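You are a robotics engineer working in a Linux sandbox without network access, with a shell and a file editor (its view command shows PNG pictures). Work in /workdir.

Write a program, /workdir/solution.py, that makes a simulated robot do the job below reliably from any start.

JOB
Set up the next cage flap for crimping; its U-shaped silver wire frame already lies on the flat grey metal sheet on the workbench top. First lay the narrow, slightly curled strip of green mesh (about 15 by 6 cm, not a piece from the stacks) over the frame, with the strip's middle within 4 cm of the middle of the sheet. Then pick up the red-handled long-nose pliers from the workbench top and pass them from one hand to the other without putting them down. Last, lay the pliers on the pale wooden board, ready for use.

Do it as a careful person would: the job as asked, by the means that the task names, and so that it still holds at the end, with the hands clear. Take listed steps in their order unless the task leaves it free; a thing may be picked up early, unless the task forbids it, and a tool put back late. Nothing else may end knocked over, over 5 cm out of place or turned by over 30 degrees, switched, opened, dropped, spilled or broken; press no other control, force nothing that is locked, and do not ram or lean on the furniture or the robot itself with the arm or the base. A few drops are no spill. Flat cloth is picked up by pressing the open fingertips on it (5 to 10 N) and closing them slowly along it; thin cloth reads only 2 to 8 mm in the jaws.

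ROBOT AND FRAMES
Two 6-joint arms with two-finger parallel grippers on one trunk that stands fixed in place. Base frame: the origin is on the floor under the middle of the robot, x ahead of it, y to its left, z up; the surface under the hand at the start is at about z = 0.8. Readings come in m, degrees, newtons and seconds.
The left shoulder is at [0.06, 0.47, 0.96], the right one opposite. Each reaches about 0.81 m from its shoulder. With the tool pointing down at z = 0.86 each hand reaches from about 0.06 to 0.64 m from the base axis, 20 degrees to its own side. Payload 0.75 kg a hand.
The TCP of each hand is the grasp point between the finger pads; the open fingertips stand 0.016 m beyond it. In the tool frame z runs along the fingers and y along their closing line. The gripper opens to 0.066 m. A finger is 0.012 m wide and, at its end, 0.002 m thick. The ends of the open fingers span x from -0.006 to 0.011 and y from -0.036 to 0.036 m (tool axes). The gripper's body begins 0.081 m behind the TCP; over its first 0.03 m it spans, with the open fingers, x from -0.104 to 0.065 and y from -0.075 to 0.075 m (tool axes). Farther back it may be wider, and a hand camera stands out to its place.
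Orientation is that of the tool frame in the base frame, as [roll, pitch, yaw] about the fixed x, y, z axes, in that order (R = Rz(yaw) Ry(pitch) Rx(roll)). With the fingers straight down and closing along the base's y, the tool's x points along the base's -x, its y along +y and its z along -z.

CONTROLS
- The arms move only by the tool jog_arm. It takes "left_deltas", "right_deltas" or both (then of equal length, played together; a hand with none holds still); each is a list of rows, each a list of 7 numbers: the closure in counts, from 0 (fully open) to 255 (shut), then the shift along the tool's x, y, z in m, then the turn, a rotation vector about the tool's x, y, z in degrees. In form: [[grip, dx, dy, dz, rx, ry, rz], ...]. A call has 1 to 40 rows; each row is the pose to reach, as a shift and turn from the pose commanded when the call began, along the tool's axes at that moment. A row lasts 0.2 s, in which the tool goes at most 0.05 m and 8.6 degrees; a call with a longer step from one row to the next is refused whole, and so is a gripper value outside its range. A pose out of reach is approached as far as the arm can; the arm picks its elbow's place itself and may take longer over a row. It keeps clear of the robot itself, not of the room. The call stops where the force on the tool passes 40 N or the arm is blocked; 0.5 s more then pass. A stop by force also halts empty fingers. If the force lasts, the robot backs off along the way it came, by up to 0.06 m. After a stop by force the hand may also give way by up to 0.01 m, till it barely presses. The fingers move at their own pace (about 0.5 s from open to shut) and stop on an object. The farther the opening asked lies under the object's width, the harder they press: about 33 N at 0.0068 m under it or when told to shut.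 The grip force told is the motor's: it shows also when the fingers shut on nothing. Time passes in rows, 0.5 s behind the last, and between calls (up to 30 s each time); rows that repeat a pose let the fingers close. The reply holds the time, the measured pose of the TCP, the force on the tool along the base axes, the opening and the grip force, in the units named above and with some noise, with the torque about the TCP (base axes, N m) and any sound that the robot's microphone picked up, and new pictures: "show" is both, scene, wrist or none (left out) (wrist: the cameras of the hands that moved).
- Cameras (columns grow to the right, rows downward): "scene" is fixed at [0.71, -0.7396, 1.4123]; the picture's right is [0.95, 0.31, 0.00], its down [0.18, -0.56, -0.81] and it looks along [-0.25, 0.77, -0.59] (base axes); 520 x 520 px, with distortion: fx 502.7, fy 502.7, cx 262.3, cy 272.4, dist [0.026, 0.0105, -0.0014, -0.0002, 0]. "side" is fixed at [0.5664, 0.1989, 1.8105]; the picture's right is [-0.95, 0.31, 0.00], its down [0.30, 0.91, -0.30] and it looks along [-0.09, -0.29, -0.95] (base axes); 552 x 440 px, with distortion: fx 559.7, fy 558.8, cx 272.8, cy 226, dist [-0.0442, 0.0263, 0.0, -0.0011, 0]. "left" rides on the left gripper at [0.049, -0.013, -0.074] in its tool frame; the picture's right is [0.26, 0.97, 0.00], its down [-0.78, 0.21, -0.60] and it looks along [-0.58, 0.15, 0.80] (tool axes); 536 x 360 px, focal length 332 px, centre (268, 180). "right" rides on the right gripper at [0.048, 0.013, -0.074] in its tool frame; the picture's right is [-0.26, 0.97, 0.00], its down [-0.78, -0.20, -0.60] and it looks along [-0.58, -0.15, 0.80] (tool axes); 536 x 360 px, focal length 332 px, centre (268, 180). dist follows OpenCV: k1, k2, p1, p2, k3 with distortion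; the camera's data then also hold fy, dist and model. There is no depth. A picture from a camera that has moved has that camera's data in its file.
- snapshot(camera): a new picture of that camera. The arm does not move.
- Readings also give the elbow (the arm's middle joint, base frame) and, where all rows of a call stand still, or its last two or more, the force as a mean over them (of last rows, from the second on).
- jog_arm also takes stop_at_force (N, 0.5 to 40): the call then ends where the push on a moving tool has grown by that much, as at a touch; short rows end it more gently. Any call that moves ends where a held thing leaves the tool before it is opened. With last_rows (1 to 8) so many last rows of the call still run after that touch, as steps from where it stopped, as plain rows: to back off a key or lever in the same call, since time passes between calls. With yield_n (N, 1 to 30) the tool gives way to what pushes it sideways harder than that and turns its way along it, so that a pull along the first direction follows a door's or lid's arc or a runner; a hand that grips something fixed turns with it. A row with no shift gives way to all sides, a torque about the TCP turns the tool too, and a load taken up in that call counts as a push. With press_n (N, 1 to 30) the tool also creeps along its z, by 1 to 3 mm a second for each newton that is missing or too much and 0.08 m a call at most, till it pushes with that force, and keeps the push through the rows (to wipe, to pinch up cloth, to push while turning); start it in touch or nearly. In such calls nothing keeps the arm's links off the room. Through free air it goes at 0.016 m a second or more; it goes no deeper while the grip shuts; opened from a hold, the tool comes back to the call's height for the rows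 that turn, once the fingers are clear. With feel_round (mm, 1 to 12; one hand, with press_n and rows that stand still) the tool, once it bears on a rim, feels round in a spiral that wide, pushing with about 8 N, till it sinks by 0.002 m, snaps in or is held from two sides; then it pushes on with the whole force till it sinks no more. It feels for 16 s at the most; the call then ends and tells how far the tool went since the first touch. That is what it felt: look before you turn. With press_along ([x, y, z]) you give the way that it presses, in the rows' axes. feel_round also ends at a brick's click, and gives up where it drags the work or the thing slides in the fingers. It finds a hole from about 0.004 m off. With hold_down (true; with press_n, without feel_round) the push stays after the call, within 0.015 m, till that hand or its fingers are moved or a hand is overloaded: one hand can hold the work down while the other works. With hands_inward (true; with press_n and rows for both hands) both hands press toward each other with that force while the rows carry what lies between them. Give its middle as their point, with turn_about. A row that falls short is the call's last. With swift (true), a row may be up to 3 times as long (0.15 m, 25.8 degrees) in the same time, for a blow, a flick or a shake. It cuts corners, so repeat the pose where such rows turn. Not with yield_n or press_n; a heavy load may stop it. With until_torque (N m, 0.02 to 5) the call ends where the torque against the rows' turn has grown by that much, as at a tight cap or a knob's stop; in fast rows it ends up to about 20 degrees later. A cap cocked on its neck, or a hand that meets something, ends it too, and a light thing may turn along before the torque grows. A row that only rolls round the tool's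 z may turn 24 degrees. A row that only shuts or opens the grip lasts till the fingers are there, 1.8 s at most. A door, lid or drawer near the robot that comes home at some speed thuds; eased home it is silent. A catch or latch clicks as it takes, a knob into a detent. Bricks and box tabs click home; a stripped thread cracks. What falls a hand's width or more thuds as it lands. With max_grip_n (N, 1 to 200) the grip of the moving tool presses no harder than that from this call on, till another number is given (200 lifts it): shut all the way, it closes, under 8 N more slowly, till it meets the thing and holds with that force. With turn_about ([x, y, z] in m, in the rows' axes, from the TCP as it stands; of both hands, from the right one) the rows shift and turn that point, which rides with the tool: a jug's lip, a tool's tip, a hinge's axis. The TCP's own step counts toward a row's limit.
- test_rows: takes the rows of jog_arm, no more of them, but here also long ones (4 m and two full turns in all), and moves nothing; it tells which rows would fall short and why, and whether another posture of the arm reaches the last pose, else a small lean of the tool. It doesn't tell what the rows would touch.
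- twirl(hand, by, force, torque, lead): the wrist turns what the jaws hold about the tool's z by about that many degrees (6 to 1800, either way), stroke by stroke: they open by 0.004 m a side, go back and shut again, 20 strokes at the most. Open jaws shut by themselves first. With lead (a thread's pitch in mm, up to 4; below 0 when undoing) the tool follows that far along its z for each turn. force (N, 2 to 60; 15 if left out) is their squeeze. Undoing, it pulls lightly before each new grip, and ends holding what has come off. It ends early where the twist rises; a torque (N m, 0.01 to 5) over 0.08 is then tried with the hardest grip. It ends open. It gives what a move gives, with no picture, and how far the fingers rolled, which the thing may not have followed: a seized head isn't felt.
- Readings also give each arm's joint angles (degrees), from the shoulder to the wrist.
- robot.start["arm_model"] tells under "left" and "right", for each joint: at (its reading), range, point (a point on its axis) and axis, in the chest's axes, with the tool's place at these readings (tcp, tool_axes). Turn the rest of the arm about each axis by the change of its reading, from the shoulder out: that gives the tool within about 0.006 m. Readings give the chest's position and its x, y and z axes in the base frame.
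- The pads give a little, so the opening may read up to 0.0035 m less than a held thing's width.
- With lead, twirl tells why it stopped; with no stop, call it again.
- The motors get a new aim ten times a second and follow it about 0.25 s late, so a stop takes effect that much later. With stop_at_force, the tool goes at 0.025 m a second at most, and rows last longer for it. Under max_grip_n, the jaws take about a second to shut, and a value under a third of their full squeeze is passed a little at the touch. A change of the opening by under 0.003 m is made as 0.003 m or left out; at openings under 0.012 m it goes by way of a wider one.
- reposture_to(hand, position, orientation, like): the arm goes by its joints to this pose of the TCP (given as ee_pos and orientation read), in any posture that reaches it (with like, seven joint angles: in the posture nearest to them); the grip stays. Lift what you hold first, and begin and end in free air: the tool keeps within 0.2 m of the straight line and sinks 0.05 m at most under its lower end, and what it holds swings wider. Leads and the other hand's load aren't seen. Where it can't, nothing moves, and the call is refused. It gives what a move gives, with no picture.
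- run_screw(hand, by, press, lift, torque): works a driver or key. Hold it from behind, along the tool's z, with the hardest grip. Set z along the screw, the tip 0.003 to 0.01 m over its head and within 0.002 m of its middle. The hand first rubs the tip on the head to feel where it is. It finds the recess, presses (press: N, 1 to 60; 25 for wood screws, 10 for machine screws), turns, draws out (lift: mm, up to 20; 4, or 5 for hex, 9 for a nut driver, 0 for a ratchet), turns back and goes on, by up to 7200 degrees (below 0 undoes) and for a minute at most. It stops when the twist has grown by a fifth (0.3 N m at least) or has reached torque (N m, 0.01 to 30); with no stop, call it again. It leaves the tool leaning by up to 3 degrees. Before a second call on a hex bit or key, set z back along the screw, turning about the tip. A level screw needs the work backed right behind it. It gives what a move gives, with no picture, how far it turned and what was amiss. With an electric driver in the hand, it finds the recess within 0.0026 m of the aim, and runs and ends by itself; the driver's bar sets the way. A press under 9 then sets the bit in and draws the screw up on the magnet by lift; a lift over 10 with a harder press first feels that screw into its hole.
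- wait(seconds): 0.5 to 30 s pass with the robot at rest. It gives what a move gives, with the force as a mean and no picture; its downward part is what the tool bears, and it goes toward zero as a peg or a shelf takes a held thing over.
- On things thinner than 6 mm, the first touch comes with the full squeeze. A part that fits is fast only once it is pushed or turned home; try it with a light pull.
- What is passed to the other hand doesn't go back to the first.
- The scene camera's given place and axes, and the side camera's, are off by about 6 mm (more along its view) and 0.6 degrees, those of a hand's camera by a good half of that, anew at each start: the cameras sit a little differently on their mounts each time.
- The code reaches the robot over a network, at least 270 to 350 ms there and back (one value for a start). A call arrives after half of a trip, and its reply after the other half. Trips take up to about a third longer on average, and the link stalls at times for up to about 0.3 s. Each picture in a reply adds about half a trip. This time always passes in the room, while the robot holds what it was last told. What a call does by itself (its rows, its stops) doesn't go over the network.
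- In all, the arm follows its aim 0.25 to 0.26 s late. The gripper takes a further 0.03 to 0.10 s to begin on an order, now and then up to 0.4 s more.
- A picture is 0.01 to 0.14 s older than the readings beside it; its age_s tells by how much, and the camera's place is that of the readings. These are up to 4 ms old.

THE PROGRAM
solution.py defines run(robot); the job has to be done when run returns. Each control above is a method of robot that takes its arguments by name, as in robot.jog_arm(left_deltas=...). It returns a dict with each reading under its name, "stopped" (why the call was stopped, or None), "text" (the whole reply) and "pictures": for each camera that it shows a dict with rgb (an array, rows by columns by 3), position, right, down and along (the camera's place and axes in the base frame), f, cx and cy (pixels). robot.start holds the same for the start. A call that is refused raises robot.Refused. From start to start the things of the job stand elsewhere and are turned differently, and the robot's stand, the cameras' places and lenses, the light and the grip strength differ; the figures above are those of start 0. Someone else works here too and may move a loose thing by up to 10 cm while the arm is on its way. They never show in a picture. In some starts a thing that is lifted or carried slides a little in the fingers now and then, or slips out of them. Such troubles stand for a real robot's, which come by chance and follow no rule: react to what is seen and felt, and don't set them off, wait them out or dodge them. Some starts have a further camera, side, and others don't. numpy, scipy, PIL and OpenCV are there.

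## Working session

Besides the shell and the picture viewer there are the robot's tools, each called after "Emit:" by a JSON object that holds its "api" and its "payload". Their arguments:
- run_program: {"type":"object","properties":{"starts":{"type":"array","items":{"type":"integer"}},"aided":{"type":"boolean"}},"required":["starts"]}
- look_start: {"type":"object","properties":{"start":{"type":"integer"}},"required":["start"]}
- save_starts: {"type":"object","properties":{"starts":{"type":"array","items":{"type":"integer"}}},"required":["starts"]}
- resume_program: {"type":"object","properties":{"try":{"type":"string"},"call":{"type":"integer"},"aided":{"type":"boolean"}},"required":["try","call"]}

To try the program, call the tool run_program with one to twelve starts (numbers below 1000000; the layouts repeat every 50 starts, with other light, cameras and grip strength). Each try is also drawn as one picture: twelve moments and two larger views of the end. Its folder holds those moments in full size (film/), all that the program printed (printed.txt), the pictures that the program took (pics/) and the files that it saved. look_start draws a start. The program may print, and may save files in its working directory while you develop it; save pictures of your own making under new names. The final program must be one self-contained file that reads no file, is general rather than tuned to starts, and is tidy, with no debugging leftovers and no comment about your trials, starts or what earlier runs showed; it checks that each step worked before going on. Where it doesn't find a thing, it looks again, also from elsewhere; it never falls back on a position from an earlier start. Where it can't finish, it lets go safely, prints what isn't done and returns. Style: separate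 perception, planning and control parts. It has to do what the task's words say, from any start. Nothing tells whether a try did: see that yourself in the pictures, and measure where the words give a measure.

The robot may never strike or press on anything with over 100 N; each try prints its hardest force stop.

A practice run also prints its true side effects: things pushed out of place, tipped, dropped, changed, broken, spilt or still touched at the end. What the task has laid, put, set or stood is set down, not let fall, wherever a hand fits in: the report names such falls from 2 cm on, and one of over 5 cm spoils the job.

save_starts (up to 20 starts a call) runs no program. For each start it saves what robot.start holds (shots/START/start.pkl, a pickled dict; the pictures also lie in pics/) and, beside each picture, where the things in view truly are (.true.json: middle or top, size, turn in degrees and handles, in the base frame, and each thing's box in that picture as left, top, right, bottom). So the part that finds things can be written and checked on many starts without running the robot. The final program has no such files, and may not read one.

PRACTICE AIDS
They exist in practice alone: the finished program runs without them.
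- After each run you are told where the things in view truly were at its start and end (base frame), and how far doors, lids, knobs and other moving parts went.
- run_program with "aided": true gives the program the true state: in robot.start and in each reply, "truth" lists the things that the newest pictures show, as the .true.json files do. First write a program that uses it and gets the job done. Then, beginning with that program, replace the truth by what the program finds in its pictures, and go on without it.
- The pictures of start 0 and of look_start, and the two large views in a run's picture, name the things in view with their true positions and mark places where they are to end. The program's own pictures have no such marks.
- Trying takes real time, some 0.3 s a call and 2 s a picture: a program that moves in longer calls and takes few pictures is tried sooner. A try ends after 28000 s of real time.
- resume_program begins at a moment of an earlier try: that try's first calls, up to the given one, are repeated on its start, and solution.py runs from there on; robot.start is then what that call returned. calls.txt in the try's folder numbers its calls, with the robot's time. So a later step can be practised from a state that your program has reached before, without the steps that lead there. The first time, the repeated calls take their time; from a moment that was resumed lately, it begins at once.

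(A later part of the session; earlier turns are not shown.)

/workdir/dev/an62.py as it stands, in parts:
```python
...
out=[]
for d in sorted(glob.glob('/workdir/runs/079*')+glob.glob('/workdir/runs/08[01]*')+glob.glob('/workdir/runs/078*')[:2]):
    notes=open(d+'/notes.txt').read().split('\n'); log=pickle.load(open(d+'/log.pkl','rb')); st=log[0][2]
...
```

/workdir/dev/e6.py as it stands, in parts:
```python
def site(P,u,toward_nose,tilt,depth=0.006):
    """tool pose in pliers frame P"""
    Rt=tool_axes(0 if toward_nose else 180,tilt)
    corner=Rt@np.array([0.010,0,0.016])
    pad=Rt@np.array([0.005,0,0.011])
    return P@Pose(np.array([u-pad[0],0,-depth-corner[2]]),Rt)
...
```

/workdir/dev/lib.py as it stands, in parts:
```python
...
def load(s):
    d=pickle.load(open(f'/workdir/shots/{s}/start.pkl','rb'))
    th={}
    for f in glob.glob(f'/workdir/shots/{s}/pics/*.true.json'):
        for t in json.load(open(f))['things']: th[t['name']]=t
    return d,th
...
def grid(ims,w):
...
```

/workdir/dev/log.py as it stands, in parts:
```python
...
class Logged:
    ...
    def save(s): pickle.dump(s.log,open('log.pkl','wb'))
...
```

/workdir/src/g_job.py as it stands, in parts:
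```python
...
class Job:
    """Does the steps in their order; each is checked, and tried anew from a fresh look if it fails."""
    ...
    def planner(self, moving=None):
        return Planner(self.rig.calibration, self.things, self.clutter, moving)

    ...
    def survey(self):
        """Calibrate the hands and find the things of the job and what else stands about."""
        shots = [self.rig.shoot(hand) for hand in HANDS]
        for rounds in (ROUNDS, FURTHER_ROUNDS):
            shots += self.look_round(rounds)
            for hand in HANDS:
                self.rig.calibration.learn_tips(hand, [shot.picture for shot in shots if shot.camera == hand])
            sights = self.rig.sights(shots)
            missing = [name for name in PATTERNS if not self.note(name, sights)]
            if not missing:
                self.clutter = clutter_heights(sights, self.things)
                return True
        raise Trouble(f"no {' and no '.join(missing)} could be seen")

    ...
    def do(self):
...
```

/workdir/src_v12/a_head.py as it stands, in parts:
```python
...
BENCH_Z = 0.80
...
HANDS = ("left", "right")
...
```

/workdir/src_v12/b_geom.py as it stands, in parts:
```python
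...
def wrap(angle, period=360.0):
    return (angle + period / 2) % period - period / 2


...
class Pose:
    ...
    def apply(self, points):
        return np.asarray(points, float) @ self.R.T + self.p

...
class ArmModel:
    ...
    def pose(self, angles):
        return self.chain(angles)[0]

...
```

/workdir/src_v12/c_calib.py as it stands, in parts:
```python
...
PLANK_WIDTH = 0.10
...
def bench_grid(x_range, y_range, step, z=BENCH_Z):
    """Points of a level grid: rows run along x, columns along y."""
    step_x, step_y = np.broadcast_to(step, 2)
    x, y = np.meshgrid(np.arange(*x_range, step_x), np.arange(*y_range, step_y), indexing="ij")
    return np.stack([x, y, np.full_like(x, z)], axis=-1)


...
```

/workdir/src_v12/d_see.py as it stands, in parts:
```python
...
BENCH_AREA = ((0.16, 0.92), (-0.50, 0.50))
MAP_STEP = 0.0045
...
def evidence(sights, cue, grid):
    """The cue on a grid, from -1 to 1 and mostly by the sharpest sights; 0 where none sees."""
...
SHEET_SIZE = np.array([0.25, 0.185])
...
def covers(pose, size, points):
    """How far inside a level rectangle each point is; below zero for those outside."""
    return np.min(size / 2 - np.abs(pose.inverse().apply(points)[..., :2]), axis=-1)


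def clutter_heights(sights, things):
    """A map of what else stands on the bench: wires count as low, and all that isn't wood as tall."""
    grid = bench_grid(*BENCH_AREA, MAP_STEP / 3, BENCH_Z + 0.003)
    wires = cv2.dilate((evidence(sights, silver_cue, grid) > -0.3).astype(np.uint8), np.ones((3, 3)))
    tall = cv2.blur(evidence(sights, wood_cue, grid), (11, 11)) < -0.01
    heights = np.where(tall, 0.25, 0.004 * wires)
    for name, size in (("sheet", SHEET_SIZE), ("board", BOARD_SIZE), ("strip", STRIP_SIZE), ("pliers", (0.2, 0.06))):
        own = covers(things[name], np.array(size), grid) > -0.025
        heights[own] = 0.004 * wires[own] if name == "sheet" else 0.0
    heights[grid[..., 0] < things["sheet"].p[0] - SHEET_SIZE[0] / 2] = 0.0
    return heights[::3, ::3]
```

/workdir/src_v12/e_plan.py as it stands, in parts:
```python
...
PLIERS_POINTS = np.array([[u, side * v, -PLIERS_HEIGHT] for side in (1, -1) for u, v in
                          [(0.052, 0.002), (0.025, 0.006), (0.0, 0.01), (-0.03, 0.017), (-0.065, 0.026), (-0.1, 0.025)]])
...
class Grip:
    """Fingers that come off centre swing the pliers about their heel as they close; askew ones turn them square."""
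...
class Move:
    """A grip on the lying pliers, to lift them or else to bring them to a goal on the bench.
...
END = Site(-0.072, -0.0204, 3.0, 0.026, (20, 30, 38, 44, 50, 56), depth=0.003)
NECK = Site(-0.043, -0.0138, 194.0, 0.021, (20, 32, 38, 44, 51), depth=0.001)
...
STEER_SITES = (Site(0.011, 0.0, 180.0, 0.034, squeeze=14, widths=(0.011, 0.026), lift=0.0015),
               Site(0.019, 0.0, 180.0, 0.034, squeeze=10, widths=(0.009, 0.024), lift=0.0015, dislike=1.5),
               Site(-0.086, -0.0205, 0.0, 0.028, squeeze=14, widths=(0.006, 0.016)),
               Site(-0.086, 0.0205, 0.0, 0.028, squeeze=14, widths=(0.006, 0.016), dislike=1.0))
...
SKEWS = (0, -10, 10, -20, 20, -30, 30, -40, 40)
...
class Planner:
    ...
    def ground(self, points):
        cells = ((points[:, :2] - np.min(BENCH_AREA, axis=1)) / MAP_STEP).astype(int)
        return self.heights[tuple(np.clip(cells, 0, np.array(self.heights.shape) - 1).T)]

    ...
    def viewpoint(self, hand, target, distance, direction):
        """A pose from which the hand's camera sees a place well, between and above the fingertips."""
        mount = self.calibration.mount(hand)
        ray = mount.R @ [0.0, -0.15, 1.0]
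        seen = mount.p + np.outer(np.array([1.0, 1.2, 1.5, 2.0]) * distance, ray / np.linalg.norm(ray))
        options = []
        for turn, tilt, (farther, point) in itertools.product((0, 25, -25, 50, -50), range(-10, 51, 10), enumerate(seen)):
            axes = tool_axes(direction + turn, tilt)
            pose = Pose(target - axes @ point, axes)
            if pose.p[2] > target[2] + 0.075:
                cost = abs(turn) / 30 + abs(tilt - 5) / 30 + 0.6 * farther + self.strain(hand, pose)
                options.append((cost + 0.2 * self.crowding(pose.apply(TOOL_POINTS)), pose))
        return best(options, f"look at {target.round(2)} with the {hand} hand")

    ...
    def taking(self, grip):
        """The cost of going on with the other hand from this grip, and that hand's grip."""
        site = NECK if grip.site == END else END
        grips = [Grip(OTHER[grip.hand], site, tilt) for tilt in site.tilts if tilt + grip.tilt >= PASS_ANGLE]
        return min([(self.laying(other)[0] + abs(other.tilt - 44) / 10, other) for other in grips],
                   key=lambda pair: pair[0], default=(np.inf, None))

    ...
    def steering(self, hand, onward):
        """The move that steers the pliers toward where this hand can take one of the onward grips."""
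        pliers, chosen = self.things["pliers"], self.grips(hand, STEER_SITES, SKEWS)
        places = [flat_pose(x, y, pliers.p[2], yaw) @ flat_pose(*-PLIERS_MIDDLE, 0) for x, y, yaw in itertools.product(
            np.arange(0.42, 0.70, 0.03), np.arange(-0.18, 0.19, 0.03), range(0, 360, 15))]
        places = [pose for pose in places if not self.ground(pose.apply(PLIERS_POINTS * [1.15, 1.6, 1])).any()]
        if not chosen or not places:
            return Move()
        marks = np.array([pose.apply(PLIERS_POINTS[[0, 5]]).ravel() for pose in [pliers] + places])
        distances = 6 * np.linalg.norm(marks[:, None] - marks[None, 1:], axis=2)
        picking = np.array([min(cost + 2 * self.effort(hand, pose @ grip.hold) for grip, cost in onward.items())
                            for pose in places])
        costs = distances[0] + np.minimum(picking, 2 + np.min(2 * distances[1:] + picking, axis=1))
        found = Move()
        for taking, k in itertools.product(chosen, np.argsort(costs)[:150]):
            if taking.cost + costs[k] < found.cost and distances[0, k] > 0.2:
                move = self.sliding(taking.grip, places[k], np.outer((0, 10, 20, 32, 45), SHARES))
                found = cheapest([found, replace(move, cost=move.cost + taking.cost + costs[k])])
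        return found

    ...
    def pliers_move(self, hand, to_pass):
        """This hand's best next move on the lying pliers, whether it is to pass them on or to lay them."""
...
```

Emit:
{"api": "run_program", "payload": {"starts": [839,805,314,889,835,818]}}

```text
start 839: the program ran to its end; ended at 265 s after 113 calls; force stops 0; side effects: none; picture: runs/084_start839/film.png
truly, at the start (base frame, m): curled fifteen by six centimetre mesh panel middle [0.493, -0.065, 0.807], turned -35.0 degrees; zinc sheet middle [0.41, -0.23, 0.801], turned -90.0 degrees; long-nose pliers middle [0.673, 0.001, 0.807], turned -38.0 degrees; cage base board middle [0.329, 0.274, 0.807], turned 70.0 degrees; wire frame middle [0.451, -0.209, 0.803], turned -90.0 degrees; bottle cap middle [0.589, -0.431, 0.995], turned -70.0 degrees; water bottle middle [0.589, -0.431, 0.899], turned -70.0 degrees
truly, at the end (base frame, m): curled fifteen by six centimetre mesh panel middle [0.403, -0.219, 0.81], turned 180.0 degrees; zinc sheet middle [0.41, -0.23, 0.801], turned -90.0 degrees; long-nose pliers middle [0.334, 0.255, 0.822], turned 68.0 degrees; cage base board middle [0.329, 0.274, 0.807], turned 70.0 degrees; long-nose pliers handle middle [0.304, 0.245, 0.822], turned to 0.7 degrees (shut 0.0, open 30.0); wire frame middle [0.451, -0.209, 0.803], turned -90.0 degrees; bottle cap middle [0.589, -0.431, 0.995], turned -70.0 degrees; water bottle middle [0.589, -0.431, 0.899], turned -70.0 degrees
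truly, parts that move: long-nose pliers handle turns from 0 (shut) to 30 (open) degrees: 0 at the start, 0 to 0.7 on the way, 0.7 at the end; row of wire tips turns from 0 (shut) to 120 (open) degrees: -0 at the start, -0 to -0 on the way, -0 at the end; row of wire tips turns from 0 (shut) to 120 (open) degrees: -0 at the start, -0 to -0 on the way, -0 at the end; row of wire tips turns from 0 (shut) to 120 (open) degrees: -0 at the start, -0 to -0 on the way, -0 at the end; row of wire ends turns from 0 (shut) to 100 (open) degrees: -0 at the start, -0 to -0 on the way, -0 at the end; row of wire ends turns from 0 (shut) to 100 (open) degrees: 0 at the start, 0 to 0 on the way, 0 at the end; row of wire ends turns from 0 (shut) to 100 (open) degrees: -0 at the start, -0 to -0 on the way, -0 at the end; row of wire tips turns from 0 (shut) to 120 (open) degrees: -0 at the start, -0 to -0 on the way, -0 at the end
Done: the strip lies over the frame, and the pliers changed hands and lie on the board.

start 805: the program ran to its end; ended at 222 s after 101 calls; force stops 0; side effects: none; picture: runs/084_start805/film.png
truly, at the start (base frame, m): curled fifteen by six centimetre mesh panel middle [0.353, -0.058, 0.807], turned -39.0 degrees; zinc sheet middle [0.41, -0.23, 0.801], turned -90.0 degrees; long-nose pliers middle [0.555, -0.028, 0.807], turned 75.0 degrees; cage base board middle [0.288, 0.152, 0.807], turned 82.0 degrees; wire frame middle [0.451, -0.209, 0.803], turned -90.0 degrees; long-nose pliers handle middle [0.527, -0.042, 0.807], turned to 0.0 degrees (shut 0.0, open 30.0); bottle cap middle [0.589, -0.431, 0.995], turned -70.0 degrees; water bottle middle [0.589, -0.431, 0.899], turned -70.0 degrees
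truly, at the end (base frame, m): curled fifteen by six centimetre mesh panel middle [0.402, -0.22, 0.81], turned 179.0 degrees; zinc sheet middle [0.41, -0.23, 0.801], turned -90.0 degrees; long-nose pliers middle [0.298, 0.148, 0.822], turned 83.0 degrees; cage base board middle [0.288, 0.152, 0.807], turned 82.0 degrees; wire frame middle [0.451, -0.209, 0.803], turned -90.0 degrees; long-nose pliers handle middle [0.272, 0.13, 0.822], turned to 1.1 degrees (shut 0.0, open 30.0); bottle cap middle [0.589, -0.431, 0.995], turned -70.0 degrees; water bottle middle [0.589, -0.431, 0.899], turned -70.0 degrees
truly, parts that move: long-nose pliers handle turns from 0 (shut) to 30 (open) degrees: 0 at the start, 0 to 1.1 on the way, 1.1 at the end; row of wire tips turns from 0 (shut) to 120 (open) degrees: -0 at the start, -0 to -0 on the way, -0 at the end; row of wire tips turns from 0 (shut) to 120 (open) degrees: -0 at the start, -0 to -0 on the way, -0 at the end; row of wire tips turns from 0 (shut) to 120 (open) degrees: -0 at the start, -0 to -0 on the way, -0 at the end
Done: the strip lies over the frame, and the pliers changed hands and lie on the board.

start 314: the program ran to its end; ended at 273 s after 118 calls; force stops 0; side effects: none; picture: runs/084_start314/film.png
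truly, at the start (base frame, m): curled fifteen by six centimetre mesh panel middle [0.402, -0.05, 0.807], turned 6.0 degrees; zinc sheet middle [0.41, -0.18, 0.801], turned -90.0 degrees; long-nose pliers middle [0.609, 0.045, 0.807], turned -108.0 degrees; cage base board middle [0.32, 0.222, 0.807], turned 73.0 degrees; wire frame middle [0.451, -0.159, 0.803], turned -90.0 degrees; long-nose pliers handle middle [0.637, 0.057, 0.807], turned to 0.0 degrees (shut 0.0, open 30.0); bottle cap middle [0.589, -0.381, 0.995], turned -70.0 degrees
truly, at the end (base frame, m): curled fifteen by six centimetre mesh panel middle [0.397, -0.172, 0.81], turned -3.0 degrees; zinc sheet middle [0.41, -0.181, 0.801], turned -90.0 degrees; long-nose pliers middle [0.309, 0.225, 0.822], turned -106.0 degrees; cage base board middle [0.318, 0.222, 0.807], turned 74.0 degrees; long-nose pliers handle middle [0.338, 0.239, 0.822], turned to 0.0 degrees (shut 0.0, open 30.0); bottle cap middle [0.589, -0.381, 0.995], turned -70.0 degrees; wire frame middle [0.451, -0.159, 0.803], turned -90.0 degrees; water bottle middle [0.589, -0.381, 0.899], turned -70.0 degrees
truly, parts that move: long-nose pliers handle turns from 0 (shut) to 30 (open) degrees: 0 at the start, 0 to 0.2 on the way, 0 at the end; row of wire tips turns from 0 (shut) to 120 (open) degrees: -0 at the start, -0 to -0 on the way, -0 at the end; row of wire ends turns from 0 (shut) to 100 (open) degrees: -0 at the start, -0 to -0 on the way, -0 at the end
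Done: the strip lies over the frame, and the pliers changed hands and lie on the board.

start 889: the program ran to its end; ended at 302 s after 98 calls; force stops 0; side effects: none; picture: runs/084_start889/film.png
truly, at the start (base frame, m): curled fifteen by six centimetre mesh panel middle [0.493, -0.065, 0.807], turned -35.0 degrees; zinc sheet middle [0.41, -0.23, 0.801], turned -90.0 degrees; long-nose pliers middle [0.673, 0.001, 0.807], turned -38.0 degrees; cage base board middle [0.329, 0.274, 0.807], turned 70.0 degrees; wire frame middle [0.451, -0.209, 0.803], turned -90.0 degrees; bottle cap middle [0.589, -0.431, 0.995], turned -70.0 degrees; long-nose pliers handle middle [0.671, 0.033, 0.807], turned to 0.0 degrees (shut 0.0, open 30.0); finished mesh flap middle [0.597, 0.294, 0.822], turned 138.0 degrees; water bottle middle [0.589, -0.431, 0.899], turned -70.0 degrees; finished mesh flap middle [0.596, 0.302, 0.829], turned 138.0 degrees; finished mesh flap middle [0.601, 0.296, 0.825], turned 137.0 degrees; finished mesh flap middle [0.594, 0.294, 0.812], turned 136.0 degrees; finished mesh flap middle [0.59, 0.3, 0.815], turned 135.0 degrees; finished mesh flap middle [0.602, 0.304, 0.836], turned 139.0 degrees; finished mesh flap middle [0.597, 0.306, 0.832], turned 134.0 degrees; finished mesh flap middle [0.592, 0.296, 0.808], turned 137.0 degrees
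truly, at the end (base frame, m): curled fifteen by six centimetre mesh panel middle [0.405, -0.219, 0.81], turned 180.0 degrees; zinc sheet middle [0.41, -0.23, 0.801], turned -90.0 degrees; long-nose pliers middle [0.673, 0.001, 0.807], turned -38.0 degrees; cage base board middle [0.329, 0.274, 0.807], turned 70.0 degrees; wire frame middle [0.451, -0.209, 0.803], turned -90.0 degrees; bottle cap middle [0.589, -0.431, 0.995], turned -70.0 degrees; water bottle middle [0.589, -0.431, 0.899], turned -70.0 degrees
truly, parts that move: long-nose pliers handle turns from 0 (shut) to 30 (open) degrees: 0 at the start, 0 to 0 on the way, 0 at the end; row of wire tips turns from 0 (shut) to 120 (open) degrees: -0 at the start, -0 to -0 on the way, -0 at the end; row of wire ends turns from 0 (shut) to 100 (open) degrees: -0 at the start, -0 to -0 on the way, -0 at the end; row of wire tips turns from 0 (shut) to 120 (open) degrees: -0 at the start, -0 to -0 on the way, -0 at the end; row of wire tips turns from 0 (shut) to 120 (open) degrees: -0 at the start, -0 to -0 on the way, -0 at the end; row of wire ends turns from 0 (shut) to 100 (open) degrees: -0 at the start, -0 to -0 on the way, -0 at the end; row of wire tips turns from 0 (shut) to 120 (open) degrees: -0 at the start, -0 to -0 on the way, -0 at the end; row of wire ends turns from 0 (shut) to 100 (open) degrees: -0 at the start, -0 to -0 on the way, -0 at the end
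Trying again: the pliers lie out of reach.
Trying again: the pliers lie out of reach.
Trying again: the pliers lie out of reach.
Trying again: the pliers lie out of reach.
Not done: pass the pliers from hand to hand; lay the pliers on the board. In the end the pliers lie out of reach.

start 835: the program ran to its end; ended at 274 s after 120 calls; force stops 0; side effects: none; picture: runs/084_start835/film.png
truly, at the start (base frame, m): curled fifteen by six centimetre mesh panel middle [0.493, 0.045, 0.807], turned 88.0 degrees; zinc sheet middle [0.41, -0.18, 0.801], turned -90.0 degrees; long-nose pliers middle [0.651, 0.071, 0.807], turned 172.0 degrees; cage base board middle [0.309, 0.236, 0.807], turned -120.0 degrees; wire frame middle [0.451, -0.159, 0.803], turned -90.0 degrees; long-nose pliers handle middle [0.669, 0.045, 0.807], turned to 0.0 degrees (shut 0.0, open 30.0); bottle cap middle [0.589, -0.381, 0.995], turned -70.0 degrees
truly, at the end (base frame, m): curled fifteen by six centimetre mesh panel middle [0.405, -0.169, 0.81], turned -1.0 degrees; zinc sheet middle [0.41, -0.18, 0.801], turned -90.0 degrees; long-nose pliers middle [0.322, 0.234, 0.822], turned 59.0 degrees; cage base board middle [0.309, 0.236, 0.807], turned -120.0 degrees; long-nose pliers handle middle [0.291, 0.229, 0.822], turned to 0.4 degrees (shut 0.0, open 30.0); bottle cap middle [0.589, -0.381, 0.995], turned -70.0 degrees; wire frame middle [0.451, -0.159, 0.803], turned -90.0 degrees; water bottle middle [0.589, -0.381, 0.899], turned -70.0 degrees
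truly, parts that move: long-nose pliers handle turns from 0 (shut) to 30 (open) degrees: 0 at the start, 0 to 0.5 on the way, 0.4 at the end; row of wire ends turns from 0 (shut) to 100 (open) degrees: -0 at the start, -0 to -0 on the way, -0 at the end; row of wire tips turns from 0 (shut) to 120 (open) degrees: -0 at the start, -0 to -0 on the way, -0 at the end; row of wire ends turns from 0 (shut) to 100 (open) degrees: -0 at the start, -0 to -0 on the way, -0 at the end; row of wire tips turns from 0 (shut) to 120 (open) degrees: -0 at the start, -0 to -0 on the way, -0 at the end; row of wire ends turns from 0 (shut) to 100 (open) degrees: 0 at the start, 0 to 0 on the way, 0 at the end; row of wire tips turns from 0 (shut) to 120 (open) degrees: -0 at the start, -0 to -0 on the way, -0 at the end; row of wire ends turns from 0 (shut) to 100 (open) degrees: -0 at the start, -0 to -0 on the way, -0 at the end
Done: the strip lies over the frame, and the pliers changed hands and lie on the board.

start 818: the program ran to its end; ended at 279 s after 116 calls; force stops 0; side effects: none; picture: runs/084_start818/film.png
truly, at the start (base frame, m): curled fifteen by six centimetre mesh panel middle [0.385, -0.009, 0.807], turned -8.0 degrees; zinc sheet middle [0.46, -0.18, 0.801], turned -90.0 degrees; long-nose pliers middle [0.588, 0.042, 0.807], turned 81.0 degrees; cage base board middle [0.345, 0.26, 0.807], turned 96.0 degrees; wire frame middle [0.501, -0.159, 0.803], turned -90.0 degrees; long-nose pliers handle middle [0.561, 0.025, 0.807], turned to 0.0 degrees (shut 0.0, open 30.0)
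truly, at the end (base frame, m): curled fifteen by six centimetre mesh panel middle [0.454, -0.169, 0.81], turned 180.0 degrees; zinc sheet middle [0.46, -0.18, 0.801], turned -90.0 degrees; long-nose pliers middle [0.357, 0.259, 0.822], turned 97.0 degrees; cage base board middle [0.345, 0.26, 0.807], turned 96.0 degrees; long-nose pliers handle middle [0.336, 0.235, 0.822], turned to 0.7 degrees (shut 0.0, open 30.0); wire frame middle [0.501, -0.159, 0.803], turned -90.0 degrees; bottle cap middle [0.639, -0.381, 0.995], turned -70.0 degrees; water bottle middle [0.639, -0.381, 0.899], turned -70.0 degrees
truly, parts that move: long-nose pliers handle turns from 0 (shut) to 30 (open) degrees: 0 at the start, 0 to 0.7 on the way, 0.7 at the end
Done: the strip lies over the frame, and the pliers changed hands and lie on the board.
```

```bash
cd /workdir; grep -n "search\|choose_hand\|last_look\|measure_pl" runs/084_start889/notes.txt | cut -c1-170 | head -40; cat dev/plan.py
```

```text
12:27 search [14] None -> <(0.408,-0.233,0.802 y0 t0) 0.9609> sheet_cue
13:27 search [14] None -> <(0.327,0.272,0.815 y70 t0) 0.9058> board_cue
14:27 search [14] None -> <(0.488,-0.066,0.809 y144 t0) 0.7668> mesh_cue
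15:27 search [14] None -> <(0.695,-0.010,0.807 y-38 t0) 0.8093> red_cue
17:29 search [1] . -> <(0.408,-0.234,0.802 y0 t0) 0.7219> sheet_cue
20:31 search [1] . -> <(0.488,-0.068,0.809 y145 t0) 0.7399> mesh_cue
34:44 search [2] . -> <(0.413,-0.233,0.802 y0 t0) 0.7568> sheet_cue
41:51 search [1] . -> <(0.410,-0.233,0.802 y0 t0) 0.7076> sheet_cue
42:51 search [1] . -> <(0.401,-0.222,0.809 y0 t0) 0.8578> mesh_cue
45:53 search [1] . -> <(0.329,0.272,0.815 y70 t0) 0.8684> board_cue
48:56 search [1] . -> <(0.696,-0.011,0.807 y-38 t0) 0.7849> red_cue
49:56 measure_pliers [1] -> (0.693,-0.010,0.807 y-38 t0) 
51:58 search [1] . -> <(0.326,0.273,0.815 y70 t0) 0.7843> board_cue
54:61 search [1] . -> <(0.693,-0.011,0.807 y-38 t0) 0.5584> red_cue
55:61 measure_pliers [1] -> (0.695,-0.010,0.807 y-38 t0) 
56:61 choose_hand -> <Move inf [l NECK t32 k0.0 s0] None .> 
60:65 search [1] . -> <(0.328,0.270,0.815 y70 t0) 0.8462> board_cue
63:68 search [1] . -> <(0.694,-0.009,0.807 y-38 t0) 0.802> red_cue
64:68 measure_pliers [1] -> (0.693,-0.010,0.807 y-38 t0) 
66:70 search [1] . -> <(0.328,0.273,0.815 y70 t0) 0.7308> board_cue
69:73 search [1] . -> <(0.692,-0.013,0.807 y-40 t0) 0.5725> red_cue
70:73 measure_pliers [1] -> (0.696,-0.008,0.807 y-37 t0) 
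71:73 choose_hand -> <Move inf [l NECK t32 k0.0 s0] None .> 
75:77 search [1] . -> <(0.328,0.273,0.815 y66 t0) 0.7066> board_cue
78:80 search [1] . -> <(0.696,-0.010,0.807 y-38 t0) 0.8978> red_cue
79:80 measure_pliers [1] -> (0.694,-0.010,0.807 y-39 t0) 
81:82 search [1] . -> <(0.328,0.272,0.815 y70 t0) 0.7519> board_cue
84:85 search [1] . -> <(0.700,-0.006,0.807 y-36 t0) 0.7226> red_cue
85:85 measure_pliers [1] -> (0.697,-0.008,0.807 y-38 t0) 
86:85 choose_hand -> <Move inf [l NECK t32 k0.0 s0] None .> 
89:88 search [1] . -> <(0.328,0.272,0.815 y70 t0) 0.8702> board_cue
92:91 search [1] . -> <(0.698,-0.011,0.807 y-38 t0) 0.8072> red_cue
93:91 measure_pliers [1] -> (0.696,-0.010,0.807 y-38 t0) 
95:93 search [1] . -> <(0.327,0.273,0.815 y70 t0) 0.7852> board_cue
98:96 search [1] . -> <(0.693,-0.009,0.807 y-38 t0) 0.5818> red_cue
99:96 measure_pliers [1] -> (0.696,-0.009,0.807 y-38 t0) 
100:96 choose_hand -> <Move inf [l NECK t32 k0.0 s0] None .> 
exec(open('dev/off.py').read())
def things_of(th):
    f=lambda n,z,d=0: flat_pose(*th[n]['centre'][:2],z,th[n]['yaw']+d)
    return dict(sheet=f('zinc sheet',0.802,90),board=f('cage base board',0.815),strip=f(STRIP_NAME,0.8133),pliers=true_pliers(th))
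G=bench_grid(*BENCH_AREA,MAP_STEP/3)[::3,::3]
def fake_clutter(sh):
    h=np.zeros(G.shape[:2]); X=G[...,:2]-sh.p[:2]
    def seg(a,b,r,z):
        a,b=np.array(a),np.array(b);t=np.clip((X-a)@(b-a)/((b-a)@(b-a)+1e-12),0,1); m=np.linalg.norm(X-a-t[...,None]*(b-a),axis=-1)<r; h[m]=np.maximum(h[m],z)
    seg((0.02,0.06),(0.17,0.085),0.003,0.004); seg((0.179,-0.2),(0.3,-0.28),0.035,.25); seg((0.447,-0.017),(0.6,-0.05),0.08,.25); seg((0.36,0.363),(0.42,0.37),0.05,.25); seg((0.17,0.40),(0.27,0.54),0.025,.25);seg((0.24,0.58),(0.33,0.66),0.05,.25)
    return h
def nm(g): return f"{g.hand[0]} {'END' if g.site==END else 'NECK' if g.site==NECK else str(round(g.site.u*1e3))+'+'*(g.site.v>0)} t{g.tilt} k{g.skew} s{g.swing:.0f}"
if __name__=='__main__':
  for s in eval(sys.argv[1]):
    d,th=lib.load(s); C=Calibration(d,{h:ArmModel(d,h) for h in HANDS}); T=things_of(th); cl=fake_clutter(T['sheet']); o=f'{s:2d}'; t0=time.time()
    try:
        for k in range(3):
            goal=T['sheet']@flat_pose(-0.01,0.01,0.015,5); h,hold,P=Planner(C,T,cl).strip_move(goal)
            o+=f" s{h[0]}"; T['strip']=P
            if np.linalg.norm(P.p-goal.p)<0.001: break
        hands={'left':0,'right':0}
        for k in range(7):
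            pl=Planner(C,T,cl); m=cheapest(replace(m,cost=m.cost+d) for h,d in hands.items() for m in [pl.pliers_move(h,True)])
            if m.grip is None: raise Trouble('no reach')
            g,way=m.grip,m.way; P0=T['pliers']; q=C.readings_for(g.hand,T['pliers']@g.hold)
            o+=f" | {nm(g)} e{q[2]:.0f} p{q[4]:.0f} c{m.cost:.1f}"; hands={g.hand:0,OTHER[g.hand]:6}
            if m.goal is None: break
            w=way[-1] if way else T['pliers']@g.hold; P=m.goal; o+=(' NUDGE' if way is None else '')+f" ->{np.linalg.norm(P.p-T['pliers'].p)*100:.0f}cm {wrap(P.yaw-T['pliers'].yaw):+.0f} t{np.degrees(np.arccos(-w.R[2,2])):.0f}"; T['pliers']=P
            if way and g.site in TUG_SITES: o+='\n'+str(np.array([C.readings_for(g.hand,w) for w in [(P0@g.hold).shifted(0.002*UP)]+way])[:,[1,2,4]].T)+'\n'
        c,t=pl.taking(g); Q=pl.meeting(g,t); c,B=pl.laying(t)
        o+=f" || t{t.tilt} lay {c:.1f} e{C.readings_for(t.hand,B@t.hold)[2]:.0f} m{covers(T['board'],BOARD_SIZE,B.apply(PLIERS_POINTS)).min()*1e3:.0f}"
        if t.hand=='right':
            ok=[np.isfinite(Planner(C,dict(T,board=T['board'].shifted(r*heading(a))),cl).laying(t)[0]) for r in (0.06,0.1) for a in (0,45,90,135)]
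            o+=' RIGHT '+''.join('.' if k else 'X' for k in ok)+f" board {T['board'].p[:2].round(2).tolist()} {T['board'].yaw:.0f}"
    except Trouble as e: o+=' FAIL '+str(e)
    print(o,f'{time.time()-t0:.0f}s',flush=True)
```

View /workdir/runs/084_start889/film.png

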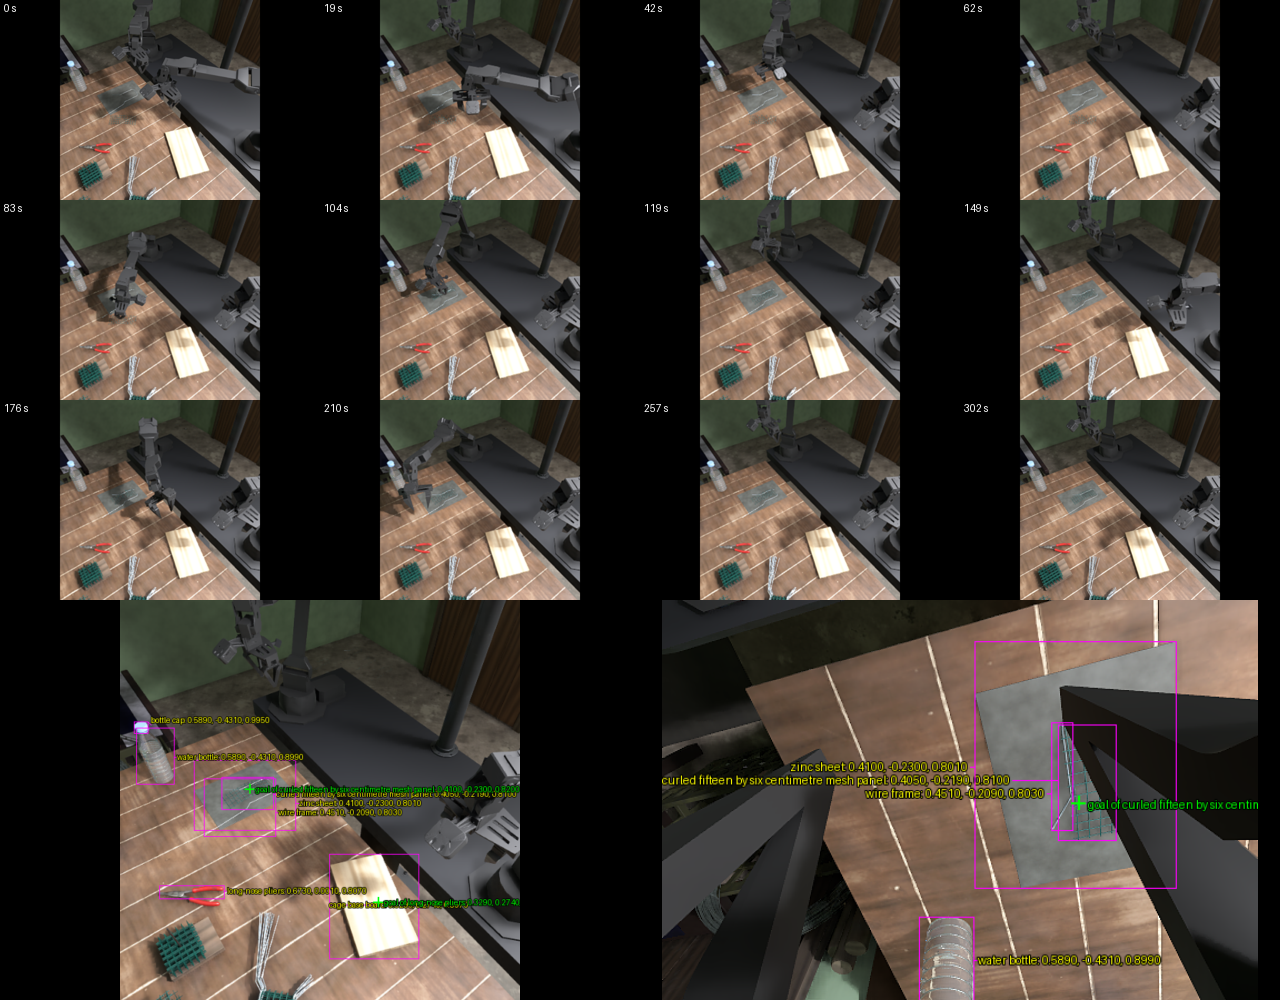

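```bash
cd /workdir; cat > dev/rep.py <<'E'
import pickle,sys,time,glob
sys.path.insert(0,'/workdir/dev'); import lib
exec(''.join(open(f).read() for f in sorted(glob.glob('/workdir/src/[a-g]_*.py'))))
np.set_printoptions(suppress=True,linewidth=200,precision=2)
class End(Exception): pass
class Replay:
    class Refused(Exception): pass
    def __init__(s,run,upto=10**9):
        s.log=pickle.load(open(glob.glob(f'/workdir/runs/{run}')[0]+'/log.pkl','rb')); s.start=s.log[0][2]; s.i=0; s.upto=upto
    def __getattr__(s,name):
        def f(**kw):
            s.i+=1
            if s.i>s.upto or s.i>=len(s.log): raise End()
            assert s.log[s.i][0]==name,(s.i,name,s.log[s.i][0])
            return s.log[s.i][2]
        return f
def job_at(run,upto):
    job=Job(Replay(run,upto))
    try: job.do()
    except End: pass
    return job
def heightmap(h):
    im=np.zeros(h.shape+(3,),np.uint8); im[h>0]=(90,90,255); im[h>0.01]=(0,200,0); im[h>0.1]=(255,60,60)
    return cv2.resize(im[::-1,::-1],None,fx=2,fy=2,interpolation=cv2.INTER_NEAREST)
E
cat > dev/an63.py <<'E'
exec(open('/workdir/dev/rep.py').read())
ims=[]
for run,upto in (('084_start889',56),('084_start839',56)):
    job=job_at(run,upto); pl=job.planner(); ims+= [heightmap(job.clutter),heightmap(pl.heights)]
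    for hand in HANDS:
        grips = [Grip(hand, site, tilt) for site in (END, NECK) for tilt in site.tilts]
        print(run,hand,[round(pl.taking(g)[0],1) for g in grips]); print([(round(m.cost,1),m.grip.site.u,m.grip.tilt) for m in pl.grips(hand,STEER_SITES,SKEWS)], pl.pliers_move(hand,True).cost)
lib.save('/workdir/m1.png',lib.grid(ims,2))
E
python3 dev/an63.py
```

```text
084_start889 left [inf, inf, inf, inf, inf, inf, inf, np.float64(2.7), np.float64(2.1), np.float64(1.9), np.float64(1.9)]
[(np.float64(0.2), -0.086, 44), (np.float64(0.5), -0.086, 44), (np.float64(0.6), -0.086, 38)] inf
084_start889 right [inf, inf, np.float64(1.9), np.float64(1.1), np.float64(1.1), np.float64(1.1), inf, np.float64(2.5), np.float64(1.9), np.float64(1.2), np.float64(1.2)]
[] inf
084_start839 left [inf, inf, inf, inf, inf, inf, inf, np.float64(2.7), np.float64(2.1), np.float64(1.9), np.float64(1.9)]
[(np.float64(0.2), -0.086, 44), (np.float64(0.5), -0.086, 44), (np.float64(0.6), -0.086, 38)] 6.171950947060016
084_start839 right [inf, inf, np.float64(1.9), np.float64(1.1), np.float64(1.1), np.float64(1.1), inf, np.float64(2.5), np.float64(1.9), np.float64(1.2), np.float64(1.2)]
[] inf
```

View /workdir/m1.png

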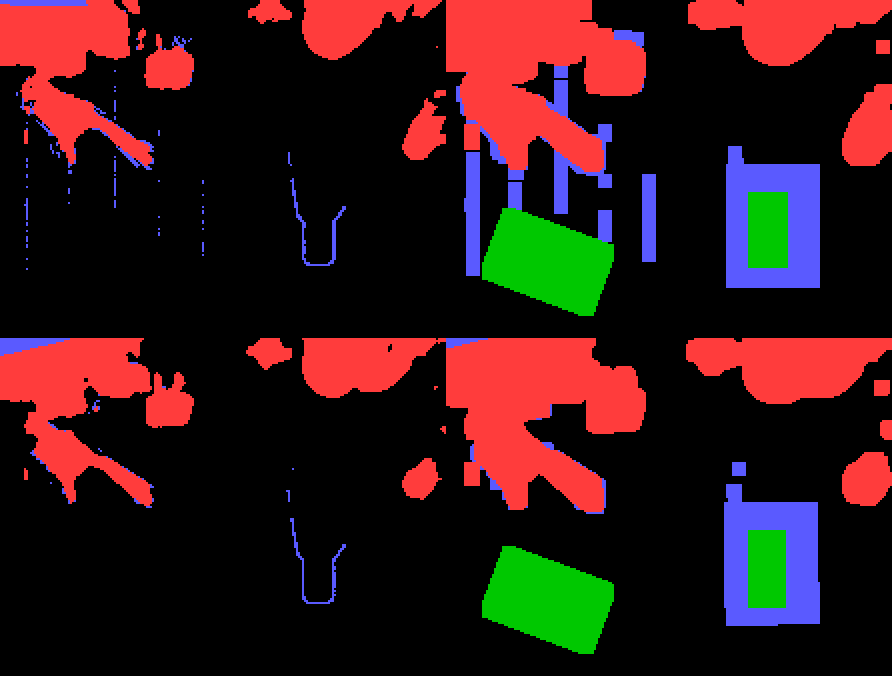

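```bash
cd /workdir; python3 - <<'E'
def edit(p,pairs):
    s=open(p).read()
    for a,b in pairs:
        assert s.count(a)==1,a
        s=s.replace(a,b)
    open(p,'w').write(s)
edit('src/d_see.py',[('''def clutter_heights(sights, things):
    """A map of what else stands on the bench: wires count as low, and all that isn't wood as tall."""
    grid = bench_grid(*BENCH_AREA, MAP_STEP / 3, BENCH_Z + 0.003)
    wires = cv2.dilate((evidence(sights, silver_cue, grid) > -0.3).astype(np.uint8), np.ones((3, 3)))
''','''def clutter_heights(sights, things, seam_y):
    """A map of what else stands on the bench: wires count as low, and all that isn't wood as tall.

    In a cold light the seams look like wires; they are left out, but for where the frame may stick out over the sheet.
    """
    grid = bench_grid(*BENCH_AREA, MAP_STEP / 3, BENCH_Z + 0.003)
    on_seam = np.abs(wrap(grid[..., 1] - seam_y, PLANK_WIDTH)) < 0.005
    on_seam &= covers(things["sheet"], SHEET_SIZE + [0.12, 0.0], grid) < 0
    wires = cv2.dilate(((evidence(sights, silver_cue, grid) > -0.3) & ~on_seam).astype(np.uint8), np.ones((3, 3)))
''')])
edit('src/g_job.py',[("clutter_heights(sights, self.things)","clutter_heights(sights, self.things, self.rig.calibration.state[0])")])
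edit('src/e_plan.py',[('''        places = [pose for pose in places if not self.ground(pose.apply(PLIERS_POINTS * [1.15, 1.6, 1])).any()]
        if not chosen or not places:
            return Move()
''','''        grounds = np.array([self.ground(pose.apply(PLIERS_POINTS * [1.15, 1.6, 1])).max() for pose in places])
        places, grounds = list(itertools.compress(places, grounds < 0.005)), grounds[grounds < 0.005]
        if not chosen or not places:
            return Move()
'''),('''        costs = distances[0] + np.minimum(picking, 2 + np.min(2 * distances[1:] + picking, axis=1))
''','''        picking += 8 * (grounds > 0)
        costs = distances[0] + np.minimum(picking, 2 + 8 * (grounds > 0) + np.min(2 * distances[1:] + picking, axis=1))
'''),('''        for turn, tilt, (farther, point) in itertools.product((0, 25, -25, 50, -50), range(-10, 51, 10), enumerate(seen)):
''','''        turns, tilts = (0, 25, -25, 50, -50), range(-10, 51, 10)
        for turn, tilt, (farther, point) in itertools.product(turns, tilts, enumerate(seen)):
''')])
E
cat > dev/an64.py <<'E'
exec(open('/workdir/dev/rep.py').read())
ims=[]
for d in sorted(glob.glob('/workdir/runs/079*')+glob.glob('/workdir/runs/08[014]*')+glob.glob('/workdir/runs/078*')[:5]):
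    job=job_at(d.split('/')[-1],27); im=heightmap(job.clutter); im=cv2.resize(im,None,fx=0.6,fy=0.6,interpolation=cv2.INTER_AREA); cv2.putText(im,d[-3:],(5,195),0,0.5,(255,255,0),1); ims.append(im)
lib.save('/workdir/m1.png',lib.grid(ims,6))
E
time python3 dev/an64.py
```

```text
real	6m16.954s
user	6m7.610s
sys	0m16.621s
```

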